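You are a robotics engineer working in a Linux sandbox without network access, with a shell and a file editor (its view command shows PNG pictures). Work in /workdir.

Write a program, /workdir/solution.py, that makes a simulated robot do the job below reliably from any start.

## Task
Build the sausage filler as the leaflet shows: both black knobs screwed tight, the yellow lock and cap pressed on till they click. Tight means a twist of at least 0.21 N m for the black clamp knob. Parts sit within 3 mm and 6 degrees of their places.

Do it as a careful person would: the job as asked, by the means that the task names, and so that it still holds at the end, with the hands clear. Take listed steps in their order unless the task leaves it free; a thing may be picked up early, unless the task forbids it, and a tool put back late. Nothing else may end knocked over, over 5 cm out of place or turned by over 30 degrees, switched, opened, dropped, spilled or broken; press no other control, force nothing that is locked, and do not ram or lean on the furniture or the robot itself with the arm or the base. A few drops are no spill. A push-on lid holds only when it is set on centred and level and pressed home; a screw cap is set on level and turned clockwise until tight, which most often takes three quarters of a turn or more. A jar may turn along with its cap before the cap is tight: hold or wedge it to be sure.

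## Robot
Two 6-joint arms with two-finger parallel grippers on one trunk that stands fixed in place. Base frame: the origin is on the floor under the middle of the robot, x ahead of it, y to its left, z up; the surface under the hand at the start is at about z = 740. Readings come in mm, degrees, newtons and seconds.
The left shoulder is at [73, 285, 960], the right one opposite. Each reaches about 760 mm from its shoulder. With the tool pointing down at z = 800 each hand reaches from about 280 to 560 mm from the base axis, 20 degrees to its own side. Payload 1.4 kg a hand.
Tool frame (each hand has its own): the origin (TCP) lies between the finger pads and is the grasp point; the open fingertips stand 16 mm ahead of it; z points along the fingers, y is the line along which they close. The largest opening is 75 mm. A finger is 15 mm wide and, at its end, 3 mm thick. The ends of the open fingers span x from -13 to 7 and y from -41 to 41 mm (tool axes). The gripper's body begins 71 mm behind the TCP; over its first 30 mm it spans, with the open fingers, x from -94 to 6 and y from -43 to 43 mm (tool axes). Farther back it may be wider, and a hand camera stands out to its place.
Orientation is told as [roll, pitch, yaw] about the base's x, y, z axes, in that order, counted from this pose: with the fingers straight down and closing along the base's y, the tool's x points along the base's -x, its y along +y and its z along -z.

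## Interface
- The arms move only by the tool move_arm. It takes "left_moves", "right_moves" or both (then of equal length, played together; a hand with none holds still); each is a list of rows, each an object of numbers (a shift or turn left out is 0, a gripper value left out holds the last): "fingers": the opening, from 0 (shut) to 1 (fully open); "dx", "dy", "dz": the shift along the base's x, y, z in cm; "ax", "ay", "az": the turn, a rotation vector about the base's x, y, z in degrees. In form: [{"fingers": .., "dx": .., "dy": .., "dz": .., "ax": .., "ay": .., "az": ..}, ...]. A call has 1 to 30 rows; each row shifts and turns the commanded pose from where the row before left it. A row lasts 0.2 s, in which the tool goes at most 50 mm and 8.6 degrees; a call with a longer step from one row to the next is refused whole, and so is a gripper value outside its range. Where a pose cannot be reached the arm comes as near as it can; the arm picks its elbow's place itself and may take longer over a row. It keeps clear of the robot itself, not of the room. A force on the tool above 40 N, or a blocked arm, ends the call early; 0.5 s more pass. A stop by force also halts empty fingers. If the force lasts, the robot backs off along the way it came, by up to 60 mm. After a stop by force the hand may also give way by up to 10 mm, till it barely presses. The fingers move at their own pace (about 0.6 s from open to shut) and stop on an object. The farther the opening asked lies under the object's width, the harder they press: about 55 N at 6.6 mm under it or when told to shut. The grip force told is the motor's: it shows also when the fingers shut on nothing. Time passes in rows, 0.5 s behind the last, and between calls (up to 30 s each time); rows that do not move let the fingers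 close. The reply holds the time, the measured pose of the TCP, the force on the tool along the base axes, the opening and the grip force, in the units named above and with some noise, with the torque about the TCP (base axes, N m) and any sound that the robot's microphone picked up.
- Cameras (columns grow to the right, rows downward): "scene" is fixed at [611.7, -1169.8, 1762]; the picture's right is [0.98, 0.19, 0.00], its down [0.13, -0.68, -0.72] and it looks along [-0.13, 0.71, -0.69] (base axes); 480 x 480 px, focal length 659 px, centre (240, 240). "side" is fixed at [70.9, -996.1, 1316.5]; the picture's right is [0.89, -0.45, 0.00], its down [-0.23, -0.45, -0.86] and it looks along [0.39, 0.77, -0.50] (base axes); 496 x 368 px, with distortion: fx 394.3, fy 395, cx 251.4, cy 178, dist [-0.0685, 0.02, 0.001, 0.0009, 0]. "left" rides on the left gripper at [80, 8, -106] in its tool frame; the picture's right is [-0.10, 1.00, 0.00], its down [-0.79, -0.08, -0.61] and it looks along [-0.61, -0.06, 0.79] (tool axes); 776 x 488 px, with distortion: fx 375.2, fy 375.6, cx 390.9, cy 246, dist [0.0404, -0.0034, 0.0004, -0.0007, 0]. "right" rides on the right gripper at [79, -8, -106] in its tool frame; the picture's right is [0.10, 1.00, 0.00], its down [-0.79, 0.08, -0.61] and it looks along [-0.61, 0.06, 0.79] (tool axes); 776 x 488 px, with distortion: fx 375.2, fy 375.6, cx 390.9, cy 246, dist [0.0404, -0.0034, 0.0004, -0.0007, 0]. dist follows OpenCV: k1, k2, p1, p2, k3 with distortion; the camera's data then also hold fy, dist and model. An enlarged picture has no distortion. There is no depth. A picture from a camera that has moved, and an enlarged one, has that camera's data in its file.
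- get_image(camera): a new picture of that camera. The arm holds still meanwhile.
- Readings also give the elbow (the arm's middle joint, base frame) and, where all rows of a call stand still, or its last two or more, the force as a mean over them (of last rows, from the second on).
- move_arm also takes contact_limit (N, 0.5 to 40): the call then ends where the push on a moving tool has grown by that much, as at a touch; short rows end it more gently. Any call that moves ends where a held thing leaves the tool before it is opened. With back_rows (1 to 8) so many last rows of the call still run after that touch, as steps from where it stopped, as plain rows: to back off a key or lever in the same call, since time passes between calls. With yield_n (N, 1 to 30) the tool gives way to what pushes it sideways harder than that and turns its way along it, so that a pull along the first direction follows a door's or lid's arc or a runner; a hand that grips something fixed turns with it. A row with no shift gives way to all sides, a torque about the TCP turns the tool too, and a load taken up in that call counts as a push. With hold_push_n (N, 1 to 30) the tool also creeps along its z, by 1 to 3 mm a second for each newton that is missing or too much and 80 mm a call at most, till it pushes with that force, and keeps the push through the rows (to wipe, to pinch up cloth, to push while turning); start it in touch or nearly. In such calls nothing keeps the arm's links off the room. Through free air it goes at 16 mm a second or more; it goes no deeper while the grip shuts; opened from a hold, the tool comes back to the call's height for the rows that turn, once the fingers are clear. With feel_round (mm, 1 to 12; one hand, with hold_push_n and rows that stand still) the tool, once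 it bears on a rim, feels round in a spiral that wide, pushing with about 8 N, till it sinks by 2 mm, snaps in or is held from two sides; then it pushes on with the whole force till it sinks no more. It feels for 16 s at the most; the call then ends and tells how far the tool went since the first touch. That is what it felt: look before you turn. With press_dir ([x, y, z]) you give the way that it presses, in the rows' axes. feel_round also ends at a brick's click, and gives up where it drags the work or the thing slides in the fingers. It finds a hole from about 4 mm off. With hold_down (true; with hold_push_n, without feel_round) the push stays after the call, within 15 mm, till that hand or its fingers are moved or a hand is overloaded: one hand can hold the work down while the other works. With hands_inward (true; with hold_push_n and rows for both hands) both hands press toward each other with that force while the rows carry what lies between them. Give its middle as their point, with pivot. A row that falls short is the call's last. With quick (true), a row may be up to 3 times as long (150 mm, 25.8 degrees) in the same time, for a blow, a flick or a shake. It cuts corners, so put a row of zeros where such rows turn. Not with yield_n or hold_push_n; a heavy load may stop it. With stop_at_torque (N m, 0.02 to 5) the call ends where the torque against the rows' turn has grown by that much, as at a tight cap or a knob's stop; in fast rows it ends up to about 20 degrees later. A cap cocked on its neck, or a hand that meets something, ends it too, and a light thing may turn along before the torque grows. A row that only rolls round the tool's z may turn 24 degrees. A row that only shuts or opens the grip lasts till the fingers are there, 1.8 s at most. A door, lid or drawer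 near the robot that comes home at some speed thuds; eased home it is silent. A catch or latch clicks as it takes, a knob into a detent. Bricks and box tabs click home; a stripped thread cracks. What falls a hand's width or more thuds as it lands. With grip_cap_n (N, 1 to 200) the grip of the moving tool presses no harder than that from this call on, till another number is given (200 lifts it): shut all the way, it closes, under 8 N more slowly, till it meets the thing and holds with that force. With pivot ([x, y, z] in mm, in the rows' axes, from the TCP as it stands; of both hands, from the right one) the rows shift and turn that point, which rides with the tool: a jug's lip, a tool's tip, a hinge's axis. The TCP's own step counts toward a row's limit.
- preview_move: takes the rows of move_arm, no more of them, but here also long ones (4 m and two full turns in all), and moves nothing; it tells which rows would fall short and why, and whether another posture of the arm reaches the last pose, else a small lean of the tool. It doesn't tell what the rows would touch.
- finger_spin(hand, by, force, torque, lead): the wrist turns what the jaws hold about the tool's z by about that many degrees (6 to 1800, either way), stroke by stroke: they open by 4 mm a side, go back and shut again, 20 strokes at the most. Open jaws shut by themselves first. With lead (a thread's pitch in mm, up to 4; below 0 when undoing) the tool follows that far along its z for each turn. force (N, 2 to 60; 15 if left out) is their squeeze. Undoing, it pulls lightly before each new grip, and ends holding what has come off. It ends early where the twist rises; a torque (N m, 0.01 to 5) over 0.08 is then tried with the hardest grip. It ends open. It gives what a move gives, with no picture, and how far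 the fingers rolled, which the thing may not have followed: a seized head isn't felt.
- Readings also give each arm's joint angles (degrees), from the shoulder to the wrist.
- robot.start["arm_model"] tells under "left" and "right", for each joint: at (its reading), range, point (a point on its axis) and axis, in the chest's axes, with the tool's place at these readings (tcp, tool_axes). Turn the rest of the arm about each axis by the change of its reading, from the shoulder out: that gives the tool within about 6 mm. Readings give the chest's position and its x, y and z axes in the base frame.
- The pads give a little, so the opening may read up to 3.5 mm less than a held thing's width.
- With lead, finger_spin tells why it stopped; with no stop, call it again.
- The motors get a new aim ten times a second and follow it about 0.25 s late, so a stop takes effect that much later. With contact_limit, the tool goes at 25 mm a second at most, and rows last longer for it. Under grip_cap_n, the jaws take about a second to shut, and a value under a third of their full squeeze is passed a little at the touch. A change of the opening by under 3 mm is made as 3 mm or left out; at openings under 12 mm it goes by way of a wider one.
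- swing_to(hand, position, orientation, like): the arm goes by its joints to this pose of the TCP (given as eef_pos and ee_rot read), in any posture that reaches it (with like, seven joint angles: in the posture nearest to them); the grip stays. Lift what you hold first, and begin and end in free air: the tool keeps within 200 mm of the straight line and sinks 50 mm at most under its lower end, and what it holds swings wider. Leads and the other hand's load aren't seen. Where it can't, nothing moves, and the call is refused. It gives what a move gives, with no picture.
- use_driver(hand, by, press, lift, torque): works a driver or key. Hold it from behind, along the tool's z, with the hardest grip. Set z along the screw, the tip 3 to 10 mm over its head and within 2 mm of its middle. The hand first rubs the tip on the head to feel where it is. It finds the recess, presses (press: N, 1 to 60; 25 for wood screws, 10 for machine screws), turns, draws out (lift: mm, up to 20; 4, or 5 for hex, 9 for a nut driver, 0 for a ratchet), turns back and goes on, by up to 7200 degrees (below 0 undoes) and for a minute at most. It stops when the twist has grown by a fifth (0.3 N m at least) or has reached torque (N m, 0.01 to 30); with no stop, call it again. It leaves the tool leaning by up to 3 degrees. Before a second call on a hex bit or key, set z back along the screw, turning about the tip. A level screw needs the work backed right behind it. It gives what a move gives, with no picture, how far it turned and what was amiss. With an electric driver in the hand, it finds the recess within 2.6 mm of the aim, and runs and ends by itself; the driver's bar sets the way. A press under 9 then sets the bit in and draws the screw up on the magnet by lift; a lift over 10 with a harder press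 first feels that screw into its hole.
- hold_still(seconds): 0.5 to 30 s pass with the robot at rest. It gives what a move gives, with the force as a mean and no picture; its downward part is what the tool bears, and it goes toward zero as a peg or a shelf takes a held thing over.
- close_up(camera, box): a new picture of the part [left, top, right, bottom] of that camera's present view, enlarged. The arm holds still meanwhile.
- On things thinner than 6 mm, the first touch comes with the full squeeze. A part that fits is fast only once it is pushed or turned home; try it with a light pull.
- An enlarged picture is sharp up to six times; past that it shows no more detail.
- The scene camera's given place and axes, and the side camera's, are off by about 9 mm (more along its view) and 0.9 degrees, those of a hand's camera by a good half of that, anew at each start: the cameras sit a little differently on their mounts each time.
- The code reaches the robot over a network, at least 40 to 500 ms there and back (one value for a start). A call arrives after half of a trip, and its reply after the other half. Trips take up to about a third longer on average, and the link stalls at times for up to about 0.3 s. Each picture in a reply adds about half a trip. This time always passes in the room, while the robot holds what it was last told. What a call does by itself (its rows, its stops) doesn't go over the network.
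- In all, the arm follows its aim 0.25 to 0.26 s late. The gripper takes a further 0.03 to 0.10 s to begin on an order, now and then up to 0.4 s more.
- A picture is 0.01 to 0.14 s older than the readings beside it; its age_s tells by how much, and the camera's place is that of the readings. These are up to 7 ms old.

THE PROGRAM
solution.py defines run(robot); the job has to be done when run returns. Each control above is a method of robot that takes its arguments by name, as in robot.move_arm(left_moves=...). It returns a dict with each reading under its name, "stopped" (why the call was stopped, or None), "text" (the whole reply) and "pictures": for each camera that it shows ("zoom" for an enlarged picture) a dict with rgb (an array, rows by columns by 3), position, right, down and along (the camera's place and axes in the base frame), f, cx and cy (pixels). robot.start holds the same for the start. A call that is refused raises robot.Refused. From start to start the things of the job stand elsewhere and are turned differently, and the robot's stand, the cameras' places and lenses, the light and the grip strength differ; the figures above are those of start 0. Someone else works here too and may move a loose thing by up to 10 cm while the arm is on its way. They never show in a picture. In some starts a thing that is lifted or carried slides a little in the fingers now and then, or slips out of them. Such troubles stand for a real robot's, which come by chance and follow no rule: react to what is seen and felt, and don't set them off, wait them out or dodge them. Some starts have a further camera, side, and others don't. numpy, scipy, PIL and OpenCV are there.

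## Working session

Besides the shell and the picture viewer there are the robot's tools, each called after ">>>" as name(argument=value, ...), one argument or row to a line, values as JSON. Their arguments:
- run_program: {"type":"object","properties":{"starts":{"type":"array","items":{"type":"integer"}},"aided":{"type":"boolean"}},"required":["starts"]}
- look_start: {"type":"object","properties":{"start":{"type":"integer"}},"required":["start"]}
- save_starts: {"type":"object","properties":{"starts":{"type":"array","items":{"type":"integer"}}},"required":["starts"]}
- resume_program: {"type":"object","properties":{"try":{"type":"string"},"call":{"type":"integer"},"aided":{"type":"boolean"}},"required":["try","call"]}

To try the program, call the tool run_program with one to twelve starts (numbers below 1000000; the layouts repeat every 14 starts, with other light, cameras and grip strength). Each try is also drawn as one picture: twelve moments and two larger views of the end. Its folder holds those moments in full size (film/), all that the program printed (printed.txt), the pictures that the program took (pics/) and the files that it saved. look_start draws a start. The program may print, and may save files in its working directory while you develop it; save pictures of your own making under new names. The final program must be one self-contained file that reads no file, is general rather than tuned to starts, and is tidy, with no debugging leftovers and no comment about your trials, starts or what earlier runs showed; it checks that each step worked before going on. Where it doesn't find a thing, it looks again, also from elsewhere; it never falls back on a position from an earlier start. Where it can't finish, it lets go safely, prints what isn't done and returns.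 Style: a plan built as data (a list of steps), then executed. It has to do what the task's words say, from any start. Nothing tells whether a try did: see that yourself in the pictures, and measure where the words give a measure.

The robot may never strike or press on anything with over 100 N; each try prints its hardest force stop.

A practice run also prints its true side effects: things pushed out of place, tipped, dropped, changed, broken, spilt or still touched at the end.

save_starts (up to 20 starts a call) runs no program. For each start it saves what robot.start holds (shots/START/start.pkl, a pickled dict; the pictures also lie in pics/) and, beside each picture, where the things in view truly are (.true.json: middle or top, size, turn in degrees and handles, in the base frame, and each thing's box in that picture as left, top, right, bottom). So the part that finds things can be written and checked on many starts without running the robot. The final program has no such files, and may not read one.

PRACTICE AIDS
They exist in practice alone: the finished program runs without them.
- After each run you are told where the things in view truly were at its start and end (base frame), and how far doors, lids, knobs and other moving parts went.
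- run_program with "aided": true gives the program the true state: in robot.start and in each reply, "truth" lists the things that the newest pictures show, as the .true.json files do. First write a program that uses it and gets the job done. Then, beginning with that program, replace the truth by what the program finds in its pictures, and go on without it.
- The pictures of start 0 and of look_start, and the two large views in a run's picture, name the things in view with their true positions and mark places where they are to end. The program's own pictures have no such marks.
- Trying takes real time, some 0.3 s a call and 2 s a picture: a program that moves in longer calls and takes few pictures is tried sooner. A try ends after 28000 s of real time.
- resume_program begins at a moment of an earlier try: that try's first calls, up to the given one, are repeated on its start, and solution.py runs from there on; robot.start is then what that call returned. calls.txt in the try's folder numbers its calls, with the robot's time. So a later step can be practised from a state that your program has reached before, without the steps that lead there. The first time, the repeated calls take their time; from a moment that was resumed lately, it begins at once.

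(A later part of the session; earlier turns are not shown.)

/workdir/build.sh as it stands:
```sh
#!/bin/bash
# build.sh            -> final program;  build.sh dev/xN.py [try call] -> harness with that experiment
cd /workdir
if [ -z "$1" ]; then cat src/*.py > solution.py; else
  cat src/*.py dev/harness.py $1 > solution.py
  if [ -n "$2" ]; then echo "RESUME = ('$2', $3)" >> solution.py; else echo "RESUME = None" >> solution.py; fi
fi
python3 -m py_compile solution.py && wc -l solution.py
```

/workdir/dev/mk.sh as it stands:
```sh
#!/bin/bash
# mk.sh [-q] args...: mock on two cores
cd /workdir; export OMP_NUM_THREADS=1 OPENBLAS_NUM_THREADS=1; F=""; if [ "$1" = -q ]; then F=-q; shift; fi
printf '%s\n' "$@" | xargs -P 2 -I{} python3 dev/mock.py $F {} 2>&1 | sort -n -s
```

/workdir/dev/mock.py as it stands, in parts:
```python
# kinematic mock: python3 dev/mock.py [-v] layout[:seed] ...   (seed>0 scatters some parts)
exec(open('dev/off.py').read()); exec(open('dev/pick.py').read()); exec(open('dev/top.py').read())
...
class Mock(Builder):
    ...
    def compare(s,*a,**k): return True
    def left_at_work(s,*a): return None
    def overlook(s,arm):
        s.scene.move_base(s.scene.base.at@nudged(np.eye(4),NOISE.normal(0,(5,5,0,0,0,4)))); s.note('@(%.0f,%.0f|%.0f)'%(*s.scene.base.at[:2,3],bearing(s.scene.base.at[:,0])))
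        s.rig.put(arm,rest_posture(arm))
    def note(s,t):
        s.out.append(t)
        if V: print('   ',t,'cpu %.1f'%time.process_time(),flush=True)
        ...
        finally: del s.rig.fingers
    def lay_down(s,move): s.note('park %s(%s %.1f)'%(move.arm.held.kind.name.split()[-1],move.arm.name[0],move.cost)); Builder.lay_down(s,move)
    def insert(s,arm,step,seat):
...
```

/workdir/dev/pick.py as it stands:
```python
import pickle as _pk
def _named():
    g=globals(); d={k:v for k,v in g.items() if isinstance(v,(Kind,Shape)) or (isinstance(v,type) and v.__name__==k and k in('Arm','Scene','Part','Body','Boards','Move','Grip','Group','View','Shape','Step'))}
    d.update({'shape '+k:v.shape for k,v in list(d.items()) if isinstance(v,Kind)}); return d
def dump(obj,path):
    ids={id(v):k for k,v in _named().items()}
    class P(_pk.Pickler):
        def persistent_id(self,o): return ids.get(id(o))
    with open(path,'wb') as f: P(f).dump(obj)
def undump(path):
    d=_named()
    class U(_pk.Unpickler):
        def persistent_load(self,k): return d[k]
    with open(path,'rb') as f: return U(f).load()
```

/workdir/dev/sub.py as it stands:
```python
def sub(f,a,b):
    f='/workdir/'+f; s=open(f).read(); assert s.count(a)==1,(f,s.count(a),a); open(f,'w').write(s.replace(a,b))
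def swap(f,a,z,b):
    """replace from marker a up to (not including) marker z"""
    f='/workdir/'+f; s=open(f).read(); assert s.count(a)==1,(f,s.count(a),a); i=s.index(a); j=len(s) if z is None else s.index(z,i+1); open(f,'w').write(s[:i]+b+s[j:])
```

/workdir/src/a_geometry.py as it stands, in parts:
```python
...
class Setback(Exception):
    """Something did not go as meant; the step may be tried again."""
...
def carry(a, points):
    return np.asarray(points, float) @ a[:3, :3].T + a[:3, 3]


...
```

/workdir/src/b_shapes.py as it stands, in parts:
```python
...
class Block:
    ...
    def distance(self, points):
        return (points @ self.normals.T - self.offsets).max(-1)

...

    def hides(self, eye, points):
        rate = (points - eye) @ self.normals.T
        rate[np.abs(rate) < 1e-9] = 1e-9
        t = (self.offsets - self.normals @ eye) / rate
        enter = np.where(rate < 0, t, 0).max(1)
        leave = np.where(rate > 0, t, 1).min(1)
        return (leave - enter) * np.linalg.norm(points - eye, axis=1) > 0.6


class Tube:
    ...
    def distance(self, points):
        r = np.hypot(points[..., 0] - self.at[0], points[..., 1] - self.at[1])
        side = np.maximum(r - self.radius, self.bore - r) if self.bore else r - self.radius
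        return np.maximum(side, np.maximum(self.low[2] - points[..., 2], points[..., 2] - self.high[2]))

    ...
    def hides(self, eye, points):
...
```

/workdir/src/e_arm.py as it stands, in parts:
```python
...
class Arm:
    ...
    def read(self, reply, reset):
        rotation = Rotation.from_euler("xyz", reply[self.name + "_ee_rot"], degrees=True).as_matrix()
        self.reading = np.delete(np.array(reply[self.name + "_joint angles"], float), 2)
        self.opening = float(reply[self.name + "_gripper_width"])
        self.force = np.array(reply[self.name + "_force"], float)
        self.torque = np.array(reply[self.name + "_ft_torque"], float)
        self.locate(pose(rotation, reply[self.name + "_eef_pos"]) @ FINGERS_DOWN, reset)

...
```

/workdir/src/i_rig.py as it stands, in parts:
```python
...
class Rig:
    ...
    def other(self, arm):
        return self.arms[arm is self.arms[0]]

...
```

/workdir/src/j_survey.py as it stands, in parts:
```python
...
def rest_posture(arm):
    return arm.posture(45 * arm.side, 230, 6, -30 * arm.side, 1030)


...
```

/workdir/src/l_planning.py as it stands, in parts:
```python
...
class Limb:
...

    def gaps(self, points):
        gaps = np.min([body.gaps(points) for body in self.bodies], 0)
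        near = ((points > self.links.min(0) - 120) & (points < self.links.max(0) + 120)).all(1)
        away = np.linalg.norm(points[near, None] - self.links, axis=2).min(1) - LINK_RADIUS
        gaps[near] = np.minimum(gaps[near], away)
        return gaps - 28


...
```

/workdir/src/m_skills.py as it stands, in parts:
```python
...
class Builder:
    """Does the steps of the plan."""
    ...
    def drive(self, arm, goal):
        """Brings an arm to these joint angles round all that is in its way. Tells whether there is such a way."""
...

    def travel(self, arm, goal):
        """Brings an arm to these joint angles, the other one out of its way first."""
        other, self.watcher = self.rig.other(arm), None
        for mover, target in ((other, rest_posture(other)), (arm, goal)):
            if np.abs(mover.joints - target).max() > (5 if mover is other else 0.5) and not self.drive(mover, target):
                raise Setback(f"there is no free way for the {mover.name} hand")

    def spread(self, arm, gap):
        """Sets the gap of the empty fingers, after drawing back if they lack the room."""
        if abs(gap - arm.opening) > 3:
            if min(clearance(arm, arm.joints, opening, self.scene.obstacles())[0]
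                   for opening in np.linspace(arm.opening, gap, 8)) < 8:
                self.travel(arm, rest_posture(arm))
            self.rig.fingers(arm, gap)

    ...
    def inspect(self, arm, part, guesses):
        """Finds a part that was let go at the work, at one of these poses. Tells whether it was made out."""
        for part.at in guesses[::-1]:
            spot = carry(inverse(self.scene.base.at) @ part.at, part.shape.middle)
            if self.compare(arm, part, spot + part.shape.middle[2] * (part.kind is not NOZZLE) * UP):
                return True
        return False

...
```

```bash
cd /workdir; cat dev/harness.py dev/x6.py; cat dev/traces.py; cat dev/lg.sh dev/sub.py
```

```text
# ================================================================ dev harness
import os, pickle, time, sys, traceback
exec(open('/workdir/dev/pick.py').read())
np.set_printoptions(precision=1, suppress=True, linewidth=200)
LOG = open('log.txt', 'w'); DEPTH = [0]; SPY = [None]
NAMES = {'nozzle': 'filling nozzle', 'yellow lock': 'yellow nozzle lock', 'blue ring': 'blue sealing ring', 'barrel': 'filler barrel',
         'piston': 'piston', 'red bridge': 'red bridge', 'washer': 'nylon washer', 'black knob': 'black clamp knob',
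         'hand wheel': 'hand wheel', 'yellow cap': 'yellow spindle cap'}


def log(*a):
    s = SPY[0]
    print('%4d %6.1f %s%s' % (s.n, s.clock, ' ' * DEPTH[0], ' '.join('%.2f' % x if isinstance(x, float) else str(x) for x in a)), file=LOG, flush=True)


class Spy:
    def __init__(self, robot, n):
        self.Refused = robot.Refused
        self._r, self.start, self.n, self.clock, self.truth, self.replies = robot, robot.start, n, robot.start.get('clock', 0.0), None, open('replies.txt', 'w')

    def watch(self):
        seen = vars(self).setdefault('seen', {})
        for t in self.truth or []:
            old = seen.get(t['name'])
            if old is not None and norm(np.subtract(old, t['centre'])[:2]) > 15 and t['name'] not in ('nylon washer', 'black clamp knob') and max(old[2], t['centre'][2]) - min(old[2], t['centre'][2]) < 3 and abs(old[2] - seen.get('z' + t['name'])) < 3:
                log('MOVED', t['name'], old, t['centre'])
            seen[t['name']] = t['centre']; seen.setdefault('z' + t['name'], t['centre'][2])

    def __getattr__(self, name):
        f = getattr(self._r, name)

        def g(**kw):
            r = f(**kw); self.n += 1; self.clock = r.get('clock', self.clock); self.truth = r.get('truth', self.truth); self.watch()
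            if 'left_force' in r:
                opts = {k: v for k, v in kw.items() if 'moves' not in k}
                print(self.n, name, opts, r['text'].split('truth')[0][:1500], file=self.replies, flush=True)
                extra = [l for l in r['text'].split('\n') if l and not l.startswith(('left_', 'right_', 'clock', 'chest', 'truth')) and 'joints allow' not in l and not l.startswith('stops so far')]
                if r['stopped'] or name != 'move_arm' or set(opts) or extra:
                    log('!', name, opts, ' / '.join(extra)[:400])
            return r
        return g


def true_of(name, near=None):
    c = [t for t in (SPY[0].truth or []) if t['name'] == name]
    return c and min(c, key=lambda t: 0 if near is None else norm(np.array(t['centre']) - near))


def true_base():
    t = true_of('sausage filler base')
    return t and shift(*t['centre'][:2], TABLE) @ turn('z', t['yaw']) @ shift(0, 5)


def tell(self, part):
    """estimate against truth, absolute and relative to the base"""
    t, b = true_of(NAMES[part.kind.name], part.middle), true_base()
    if not t: return 'no truth'
    s = 'err %s' % (part.middle - t['centre'])
    if b is not None and len(b):
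        s += ' on base est %s true %s' % (carry(inverse(self.scene.base.at), part.middle), carry(inverse(b), t['centre']))
    return s + ' tilt %.1f/%s yaw %.1f/%.1f' % (lean(part.at), t.get('tilt'), bearing(part.at[:, 0]), t['yaw'])


def rel(self, part):
    t, b = true_of(NAMES[part.kind.name], part.middle), true_base()
    if not t or not len(b): return 'no truth'
    e = carry(inverse(self.scene.base.at), part.middle); u = carry(inverse(b), t['centre'])
    return 'true %s relerr %s base %s tilt %.1f/%s yaw %.1f/%.0f' % (u, e - u, between(b, self.scene.base.at)[[0, 1, 2, 5]], lean(part.at), t.get('tilt'), bearing((inverse(self.scene.base.at) @ part.at)[:, 0]), wrap(t['yaw'] - bearing(b[:, 0])))


def snap(tag, view, bodies, others=()):
    cv2.imwrite('ov/%04d_%s.jpg' % (SPY[0].n, tag), drawn_on(view, bodies, others))


def drawn_on(view, bodies, others):
    im = np.clip((np.exp(view.tone) - 25) * 1.2, 0, 255).astype(np.uint8)
    for b in bodies:
        t = Trace(view, b, (*bodies, *others))
        for u, v in t.project()[1] if len(t.contours) else ():
            cv2.circle(im, (int(u * 16), int(v * 16)), 16, (0, 255, 0), -1, cv2.LINE_AA, 4)
    os.makedirs('ov', exist_ok=True)
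    return im[::-1, ::-1, ::-1]


def brief(x):
    if isinstance(x, Arm): return x.name
    if isinstance(x, Part): return x.kind.name
    if isinstance(x, Step): return '%s %s' % (x.action, x.kind and x.kind.name)
    if isinstance(x, Move): return 'Move(%s tilt %.0f->%.0f cost %.1f%s)' % (x.arm.name, 180 - lean(x.source @ x.grip.tool), 180 - lean(x.goal @ x.grip.tool), x.cost, ' rough' * x.grip.rough)
    if isinstance(x, np.ndarray): return str(x[:3, 3]) if x.shape == (4, 4) else str(x) if x.size < 8 else '.'
    if isinstance(x, (list, dict, Grip)): return '.'
    return '%.2f' % x if isinstance(x, float) else str(x)[:60]


def trace(name, after=None, quiet=False):
    if not hasattr(Builder, name): return
    f = getattr(Builder, name)

    def g(self, *a, **k):
        head = ' '.join([name, *map(brief, a), *('%s=%s' % (n, brief(v)) for n, v in k.items())])
        if not quiet: log(head)
        DEPTH[0] += 1
        try: r = f(self, *a, **k)
        finally: DEPTH[0] -= 1
        try: more = after(self, *a) if after else ''
        except Exception as e: more = 'TRACE ' + repr(e)
        if quiet or after: log(head if quiet else '=' + name, '->', brief(r), more)
        return r
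    setattr(Builder, name, g)


_fit = fit
LAST = {}


def fit(views, bodies, others=(), reaches=(3, 1.5, 0.7)):
    r = _fit(views, bodies, others, reaches); LAST['fit'] = (views, bodies, others, r); return r


_refit = refit


def refit(views, body, others, *a, **k):
    r = _refit(views, body, others, *a, **k); LAST['fit'] = (views, [body], others, [r]); return r


def shown(tag):
    views, bodies, others, r = LAST['fit']; snap(tag, views[-1], bodies, others); return 'sup %.2f/%d' % r[0]


def state(arm): return 'q %s F %s' % (arm.joints.round(), arm.force.round())
def moved(self, arm, tool, *_): return 'miss %s F %s' % (between(arm.tool, tool), arm.force.round())


def base_err(self):
    b = true_base()
    return 'base err %s' % between(b, self.scene.base.at) if b is not None and len(b) else ''


_learn = Arm.learn
LAG = open('lag.txt', 'w')


def learn(self):
    print(SPY[0].n, self.side, 0 if self.held is None else self.held.kind.weight, *np.r_[self.reading, self.aim - self.reading, self.push, self.driven, (self.lag_terms(self.joints, self.driven) * self.lag).sum(-1), self.moved].round(3), file=LAG, flush=True)
    _learn(self)


Arm.learn = learn
_aims = Arm.aims


def aims(self, path, force=(0, 0, 0)):
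    self.moved = path[-1] - self.joints
    return _aims(self, path, force)


Arm.aims = aims
exec(open('/workdir/dev/traces.py').read())


def checkpoint(b, k):
    dump(dict(arms=b.arms, rest={n: v for n, v in vars(b).items() if n not in ('rig', 'arms', 'views', 'troubles')}, k=k), 'state_%d.pkl' % SPY[0].n)
    log('#### checkpoint before step', k, 'cpu %.0f' % time.process_time())


def run(robot):
    first = 0
    spy = SPY[0] = Spy(robot, RESUME[1] if RESUME else 0)
    if RESUME:
        D = undump('/workdir/runs/%s/state_%d.pkl' % RESUME); b = Builder.__new__(Builder); b.rig = Rig.__new__(Rig)
        b.rig.robot, b.rig.clicked = spy, False; b.arms = b.rig.arms = D['arms']; b.watcher = None; b.troubles = Setback, robot.Refused, ValueError, cv2.error; vars(b).update(D['rest']); first = D['k']
        for a in b.arms:
            a.astray = getattr(a, 'astray', True)
            if not hasattr(a, 'lag'): a.lag, a.doubt = np.c_[PLAY, np.tile((0.055, -0.02, 0), (6, 1))], np.tile(np.diag([0.15, 0.025, 0.025, 0.15]) ** 2, (6, 1, 1))
    else:
        b = Builder(spy)
    try:
        experiment(b, first)
    except Exception as e:
        log('CRASH', traceback.format_exc()[-900:]); print('CRASH', repr(e)[:200]); checkpoint(b, LAST.get('k', first))
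    print('calls', spy.n, 'clock %.0f cpu %.0f' % (spy.clock, time.process_time()))


def steps(b, first, last=99):
    for k in range(first, min(len(PLAN), last)):
        LAST['k'] = k
        if not b.do(PLAN[k]):
            log('#### FAILED', str(PLAN[k])); _print('FAILED', PLAN[k]); checkpoint(b, k); return False
        checkpoint(b, k + 1)
    return True


_print = print


def print(*a, **k):
    if a and str(a[0]).startswith('Setback'):
        tb = traceback.extract_tb(sys.exc_info()[2]); log('!!!!', a[0], ' < '.join(f.name for f in tb[::-1] if f.name != 'g'))
        _print(SPY[0].n, a[0][9:70])
    else: _print(*a, **k)
ATTEMPTS = 2
def experiment(b, first):
    steps(b, first)
for n in ('do','survey','fetch','park','lay_down','insert','fit_part','press','tighten','place_base','back_out'): trace(n)
trace('drive', lambda s, arm, *a: state(arm), True)
trace('glide', moved, True)
trace('settle', moved, True)
trace('take', lambda s, part, move: 'opening %.1f' % move.arm.opening)
trace('sight', lambda s, arm, part, *a: shown('sight') + ' ' + tell(s, part), True)
trace('sight_held', lambda s, arm, *a: shown('held') + ' open %.1f ' % arm.opening + tell(s, arm.held).split(' on base')[0] + ' tilt %.1f' % lean(arm.held.at), True)
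def shown4(tag):
    views, bodies, others, r = LAST['fit']
    ims = [cv2.resize(drawn_on(v, bodies, others), (776, 488)) for v in views]; ims += [ims[0] * 0] * (4 - len(ims))
    cv2.imwrite('ov/%04d_%s.jpg' % (SPY[0].n, tag), np.vstack([np.hstack(ims[:2]), np.hstack(ims[2:])]))
    return 'sup ' + ' '.join('%.2f/%d' % x for x in r)
trace('compare', lambda s, arm, part, *a: shown4('cmp') + ' ' + rel(s, part), True)
trace('let_go', None, True)
trace('engage', lambda s, arm, seat, *a: 'offset %s' % s.offset(arm.held, seat))
trace('lower', lambda s, arm, seat, *a: 'offset %s' % s.offset(arm.held, seat))
trace('sight_work', lambda s, arm, *a: shown('work') + ' ' + base_err(s), True)
trace('wring', lambda s, arm, *a: 'Tz %.2f' % arm.torque[2], True)
trace('pull', lambda s, *a: base_err(s))
trace('overlook', lambda s, *a: base_err(s), True)
def scene_report(s, *a):
    S = s.scene
    return base_err(s) + ' at %s yaw %.0f lacks %s' % (S.base.at[:2, 3], bearing(S.base.at[:, 0]), [k.name for k in KINDS if S.lacks(k)])
trace('look_round', scene_report)
trace('watch', lambda s, *a: brief(s.watcher), True)
_follow = Rig.follow
def follow(self, paths, pace=35.0, *a, **k):
    r = _follow(self, paths, pace, *a, **k)
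    for arm, p in paths.items():
        if pace == 2 and len(p) == 2: log('dip', 'miss', between(arm.tool, arm.tools(p[-1])), 'dq', (arm.joints - p[0]).round(2).tolist(), 'F', arm.force.round())
    return r
Rig.follow = follow
trace('sidle', lambda s, arm, seat, *a: 'offset %s' % s.offset(arm.held, seat))
trace('stir', lambda s, arm, seat: 'offset %s F %s' % (s.offset(arm.held, seat), arm.force.round()), True)
trace('tamp'); trace('square_up')
trace('sight_square', lambda s, arm, part: shown('square') + ' yaw %.1f true %s' % (bearing(part.at[:, 0]) % 90, true_of('piston')['yaw'] % 90), True)
def hue_report(s, arm, part, *a):
    out = []
    for v in LAST['fit'][0]:
        mask = hue_mask(v, part.kind.hue); skin = part.skin[:300]; others = [*arm.hand(), *s.scene.bodies()]
        px = v.project(skin[v.sees(skin, others)])[0].astype(int)
        out.append('%.2f/%d' % (mask[px[:, 1], px[:, 0]].mean() if len(px) else 0, len(px)))
    return 'hue ' + ' '.join(out)
trace('inspect', hue_report, True)
for n in ('clear_bench', 'left_at_work', 'bring', 'uncover', 'grasp'): trace(n)
#!/bin/bash
# lg.sh run from to [width]
awk -v a=$2 -v b=$3 '$1>=a && $1<=b' /workdir/runs/$1/log.txt | grep -vE '^ *[0-9]+ +[0-9.]+ +(line_up|engage|lower|insert|fetch|fit_part) ' | sed -E 's/ -> None//; s/ +/ /g; s/\[ /[/g; s/ \]/]/g; s/ on base//; s/ free=False//; s/\.0?([] ])/\1/g' | cut -c1-${4:-200}
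def sub(f,a,b):
    f='/workdir/'+f; s=open(f).read(); assert s.count(a)==1,(f,s.count(a),a); open(f,'w').write(s.replace(a,b))
def swap(f,a,z,b):
    """replace from marker a up to (not including) marker z"""
    f='/workdir/'+f; s=open(f).read(); assert s.count(a)==1,(f,s.count(a),a); i=s.index(a); j=len(s) if z is None else s.index(z,i+1); open(f,'w').write(s[:i]+b+s[j:])
```

```bash
cd /workdir; python3 - <<'E'
exec(open('dev/sub.py').read())
sub('dev/mock.py',"def lay_down(s,move): s.note('park %s(%s %.1f)'%(move.arm.held.kind.name.split()[-1],move.arm.name[0],move.cost)); Builder.lay_down(s,move)","def lay_down(s,move,hold): s.note('park %s(%s %.1f)'%(move.arm.held.kind.name.split()[-1],move.arm.name[0],move.cost)); Builder.lay_down(s,move,hold)")
sub('dev/mock.py',"    def left_at_work(s,*a): return None\n","    def left_at_work(s,*a): return None\n    def inspect(s,arm,part,guesses): part.at=guesses[-1]; return True\n")
E
./build.sh; cat dev/off.py | head -30; time dev/mk.sh -q 0 1 2 3 4 5 6 7 8 9 10 11 12 13
```

```text
2836 solution.py
# offline helpers
import glob, json, pickle, os, sys, time
for f in sorted(glob.glob('/workdir/src/[a-y]_*.py')): exec(compile(open(f).read(),f,'exec'))
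np.set_printoptions(precision=2, suppress=True, linewidth=170)
from PIL import Image
def loadpic(stem):
    p=json.load(open(stem+'.json')); p['rgb']=np.array(Image.open(stem+'.png').convert('RGB')); return p
def overlay(view,bodies,others=(),scale=1,rot=True,gain=1.0,box=None):
    im=cv2.resize(np.clip((np.exp(view.tone)-25)*float(gain),0,255).astype(np.uint8),None,fx=scale,fy=scale,interpolation=cv2.INTER_CUBIC)
    for b in bodies:
        t=Trace(view,b,(*bodies,*others))
        if len(t.contours)==0: continue
        for u,v in (t.project()[1]+0.5)*scale-0.5: cv2.circle(im,(int(u*16),int(v*16)),16,(0,255,0),-1,cv2.LINE_AA,4)
    if box is not None: im=im[int(box[1]*scale):int(box[3]*scale),int(box[0]*scale):int(box[2]*scale)]
    return im[::-1,::-1] if rot else im
def sheet(ims,cols=2,out='/tmp/m.png',scale=1):
    w=max(i.shape[1] for i in ims);h=max(i.shape[0] for i in ims)
    W=Image.new('RGB',(w*cols,h*((len(ims)+cols-1)//cols)))
    for k,i in enumerate(ims): W.paste(Image.fromarray(np.ascontiguousarray(i)),((k%cols)*w,(k//cols)*h))
    if scale!=1: W=W.resize((int(W.width*scale),int(W.height*scale)),Image.LANCZOS)
    W.save(out)
def dimfit(make,d,keys,pairs,free,reaches=(2,1,0.6,0.4),others=()):
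    """pairs: list of (view, body); all bodies get shape make(d); free: bodies with slack"""
    from scipy.optimize import least_squares
    for reach in reaches:
        sh=make(d); tr=[]
        for v,b in pairs:
            b.shape=sh; t=Trace(v,b,(b,*others)); t.eye=carry(inverse(b.at),v.eye); allc=sh.contours(t.eye)
            t.mask=v.sees(carry(b.at,allc[:,:3]),(b,*others))
            if t.mask.sum()<4: continue
Still running in the background as job /tmp/bash_jobs.1000/52a9525673fe (pid 3775).
```

```bash
tail -n 18 /tmp/bash_jobs.1000/52a9525673fe/stdout; cat /tmp/bash_jobs.1000/52a9525673fe/stderr
```

```text
        for v,b in pairs:
            b.shape=sh; t=Trace(v,b,(b,*others)); t.eye=carry(inverse(b.at),v.eye); allc=sh.contours(t.eye)
            t.mask=v.sees(carry(b.at,allc[:,:3]),(b,*others))
            if t.mask.sum()<4: continue
0 OK cpu 109 sim 793: @(383,-44|-25), NOWATCH, NOWATCH, NOWATCH, NOWATCH, NOWATCH, NOWATCH, NOWATCH, NOWATCH, NOWATCH, NOWATCH, NOWATCH, NOWATCH, 2 parks
1 OK cpu 116 sim 935: @(595,-21|139), @(390,76|84), NOWATCH, NOWATCH, NOWATCH, NOWATCH, NOWATCH, NOWATCH, NOWATCH, NOWATCH, NOWATCH, NOWATCH, NOWATCH, NOWATCH, 3 parks
2 OK cpu 90 sim 817: NOWATCH, NOWATCH, NOWATCH, NOWATCH, NOWATCH, NOWATCH, NOWATCH, NOWATCH, NOWATCH, NOWATCH, NOWATCH, NOWATCH, 2 parks
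3 OK cpu 107 sim 847: @(443,-164|-82), @(431,-158|-86), NOWATCH, NOWATCH, NOWATCH, NOWATCH, NOWATCH, NOWATCH, NOWATCH, NOWATCH, NOWATCH, NOWATCH, NOWATCH, NOWATCH, 2 parks
4 OK cpu 137 sim 1077: @(430,60|-17), @(417,88|-5), NOWATCH, NOWATCH, NOWATCH, NOWATCH, NOWATCH, NOWATCH, NOWATCH, NOWATCH, NOWATCH, NOWATCH, NOWATCH, NOWATCH, 6 parks
5 OK cpu 106 sim 959: @(594,212|-120), @(496,342|-70), @(447,237|-26), NOWATCH, NOWATCH, NOWATCH, NOWATCH, NOWATCH, NOWATCH, NOWATCH, NOWATCH, NOWATCH, NOWATCH, NOWATCH, NOWATCH, 3 parks
6 OK cpu 127 sim 867: @(393,-61|40), NOWATCH, NOWATCH, NOWATCH, NOWATCH, NOWATCH, NOWATCH, NOWATCH, NOWATCH, NOWATCH, NOWATCH, NOWATCH, NOWATCH, 4 parks
7 OK cpu 103 sim 898: @(466,-112|172), @(432,-166|148), NOWATCH, NOWATCH, NOWATCH, NOWATCH, NOWATCH, NOWATCH, NOWATCH, NOWATCH, NOWATCH, NOWATCH, NOWATCH, NOWATCH, 2 parks
8 OK cpu 133 sim 982: @(354,-35|46), NOWATCH, NOWATCH, NOWATCH, NOWATCH, NOWATCH, NOWATCH, NOWATCH, NOWATCH, NOWATCH, NOWATCH, NOWATCH, NOWATCH, 4 parks
9 OK cpu 120 sim 986: @(628,-57|-65), @(414,-105|0), NOWATCH, NOWATCH, NOWATCH, NOWATCH, NOWATCH, NOWATCH, NOWATCH, NOWATCH, NOWATCH, NOWATCH, NOWATCH, NOWATCH, 6 parks
10 OK cpu 126 sim 1045: @(377,25|35), NOWATCH, NOWATCH, NOWATCH, NOWATCH, NOWATCH, NOWATCH, NOWATCH, NOWATCH, NOWATCH, NOWATCH, NOWATCH, NOWATCH, 5 parks
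11 OK cpu 102 sim 859: @(446,-248|-96), NOWATCH, NOWATCH, NOWATCH, NOWATCH, NOWATCH, NOWATCH, NOWATCH, NOWATCH, NOWATCH, NOWATCH, NOWATCH, NOWATCH, 3 parks
12 OK cpu 101 sim 908: @(412,-186|-38), NOWATCH, NOWATCH, NOWATCH, NOWATCH, NOWATCH, NOWATCH, NOWATCH, NOWATCH, NOWATCH, NOWATCH, NOWATCH, NOWATCH, 5 parks
13 OK cpu 113 sim 840: @(421,-57|41), NOWATCH, NOWATCH, NOWATCH, NOWATCH, NOWATCH, NOWATCH, NOWATCH, NOWATCH, NOWATCH, NOWATCH, NOWATCH, NOWATCH, 3 parks

real	13m46.965s
user	26m14.553s
sys	0m26.626s
```

```bash
cd /workdir; python3 - <<'E'
exec(open('dev/sub.py').read())
swap('src/b_shapes.py','    def gaps(self, points):','    def hides(self, eye, points):\n        back','''    def gaps(self, points, far=75.0):
        """The distances of points, as far as they are not plainly greater than that."""
        gaps = np.full(len(points), far + 15)
        corners = carry(self.at, list(itertools.product(*zip(self.shape.low, self.shape.high))))
        near = np.flatnonzero(np.abs(points[:, 0] - corners[:, 0].mean()) < np.ptp(corners[:, 0]) / 2 + far)
        near = near[((points[near] > corners.min(0) - far) & (points[near] < corners.max(0) + far)).all(1)]
        if len(near):
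            gaps[near] = self.distance(points[near])
        return gaps

''')
sub('src/l_planning.py','gaps = np.min([body.gaps(points) for body in self.bodies], 0)','gaps = np.min([body.gaps(points, 105.0) for body in self.bodies], 0)')
E
./build.sh; time dev/mk.sh -q 0 5 6 11
```

```text
2836 solution.py
0 OK cpu 54 sim 777: @(383,-44|-25), !! THERE IS NO FREE WAY FOR THE LEFT HAND., 2 parks
5 OK cpu 43 sim 904: @(594,212|-120), @(422,331|-52), 4 parks
6 OK cpu 58 sim 815: @(393,-61|40), 4 parks
11 OK cpu 50 sim 833: @(446,-248|-96), 3 parks
real	1m47.310s
user	3m22.349s
sys	0m5.661s
```

```bash
cd /workdir; export OMP_NUM_THREADS=1 OPENBLAS_NUM_THREADS=1; python3 dev/mock.py -v 0 2>&1 | tail -40
```

```text
    park lock(r 1.5) cpu 6.0
    park cap(r 1.3) cpu 8.4
    pull r 166 cpu 8.8
    @(383,-44|-25) cpu 9.7
    nozzle r33>26 c3.6 cpu 18.5
    lock r26>64 c4.3 cpu 20.8
    ring l34>34 c2.2 cpu 23.6
    barrel l34>34 c3.3 cpu 26.0
    piston l34>34 c3.4 cpu 29.9
    !! THERE IS NO FREE WAY FOR THE LEFT HAND. cpu 33.6
Traceback (most recent call last):
  File "/workdir/dev/mock.py", line 46, in take
    try: return Builder.take(s,part,move)
                ~~~~~~~~~~~~^^^^^^^^^^^^^
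  File "/workdir/src/m_skills.py", line 323, in take
    self.travel(arm, arm.solve(shift(z=HOVER) @ part.at @ grip.approach))
    ~~~~~~~~~~~^^^^^^^^^^^^^^^^^^^^^^^^^^^^^^^^^^^^^^^^^^^^^^^^^^^^^^^^^^
  File "/workdir/src/m_skills.py", line 126, in travel
    raise Setback(f"there is no free way for the {mover.name} hand")
Setback: there is no free way for the left hand
    bridge r26>26 c4.4 cpu 36.6
    washer r18>18 c1.8 cpu 39.4
    washer r18>18 c1.4 cpu 42.7
    knob r18>18 c1.8 cpu 45.7
    turn r170 cpu 46.1
    knob r26>26 c2.8 cpu 49.1
    turn l205 cpu 49.7
    wheel r18>18 c2.2 cpu 52.7
    cap r18>18 c1.7 cpu 54.7
0 OK cpu 54 sim 777: park lock(r 1.5), park cap(r 1.3), pull r 166, @(383,-44|-25), nozzle r33>26 c3.6, lock r26>64 c4.3, ring l34>34 c2.2, barrel l34>34 c3.3, piston l34>34 c3.4, !! THERE IS NO FREE WAY FOR THE LEFT HAND., bridge r26>26 c4.4, washer r18>18 c1.8, washer r18>18 c1.4, knob r18>18 c1.8, turn r170, knob r26>26 c2.8, turn l205, wheel r18>18 c2.2, cap r18>18 c1.7
```

```bash
cd /workdir; python3 - <<'E'
exec(open('dev/sub.py').read())
swap('src/m_skills.py','    def travel(self, arm, goal):','    def spread(self','''    def retire(self, arm):
        return np.abs(arm.joints - rest_posture(arm)).max() < 5 or self.drive(arm, rest_posture(arm))

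    def travel(self, arm, goal):
        """Brings an arm to these joint angles, the other one out of its way first."""
        other, self.watcher = self.rig.other(arm), None
        if not self.retire(other) and not (self.retire(arm) and self.retire(other)):
            raise Setback(f"there is no free way for the {other.name} hand")
        if np.abs(arm.joints - goal).max() > 0.5 and not self.drive(arm, goal):
            if not (self.retire(arm) and self.drive(arm, goal)):
                raise Setback(f"there is no free way for the {arm.name} hand")

''')
E
export OMP_NUM_THREADS=1 OPENBLAS_NUM_THREADS=1; dev/mk.sh -q 0 13; ./build.sh dev/x6.py; free -m
```

```text
0 OK cpu 58 sim 767: @(383,-44|-25), 2 parks
13 OK cpu 51 sim 791: @(421,-57|41), 3 parks
3048 solution.py
               total        used        free      shared  buff/cache   available
Mem:            3984         357        3521          13         333        3627
Swap:              0           0           0
```

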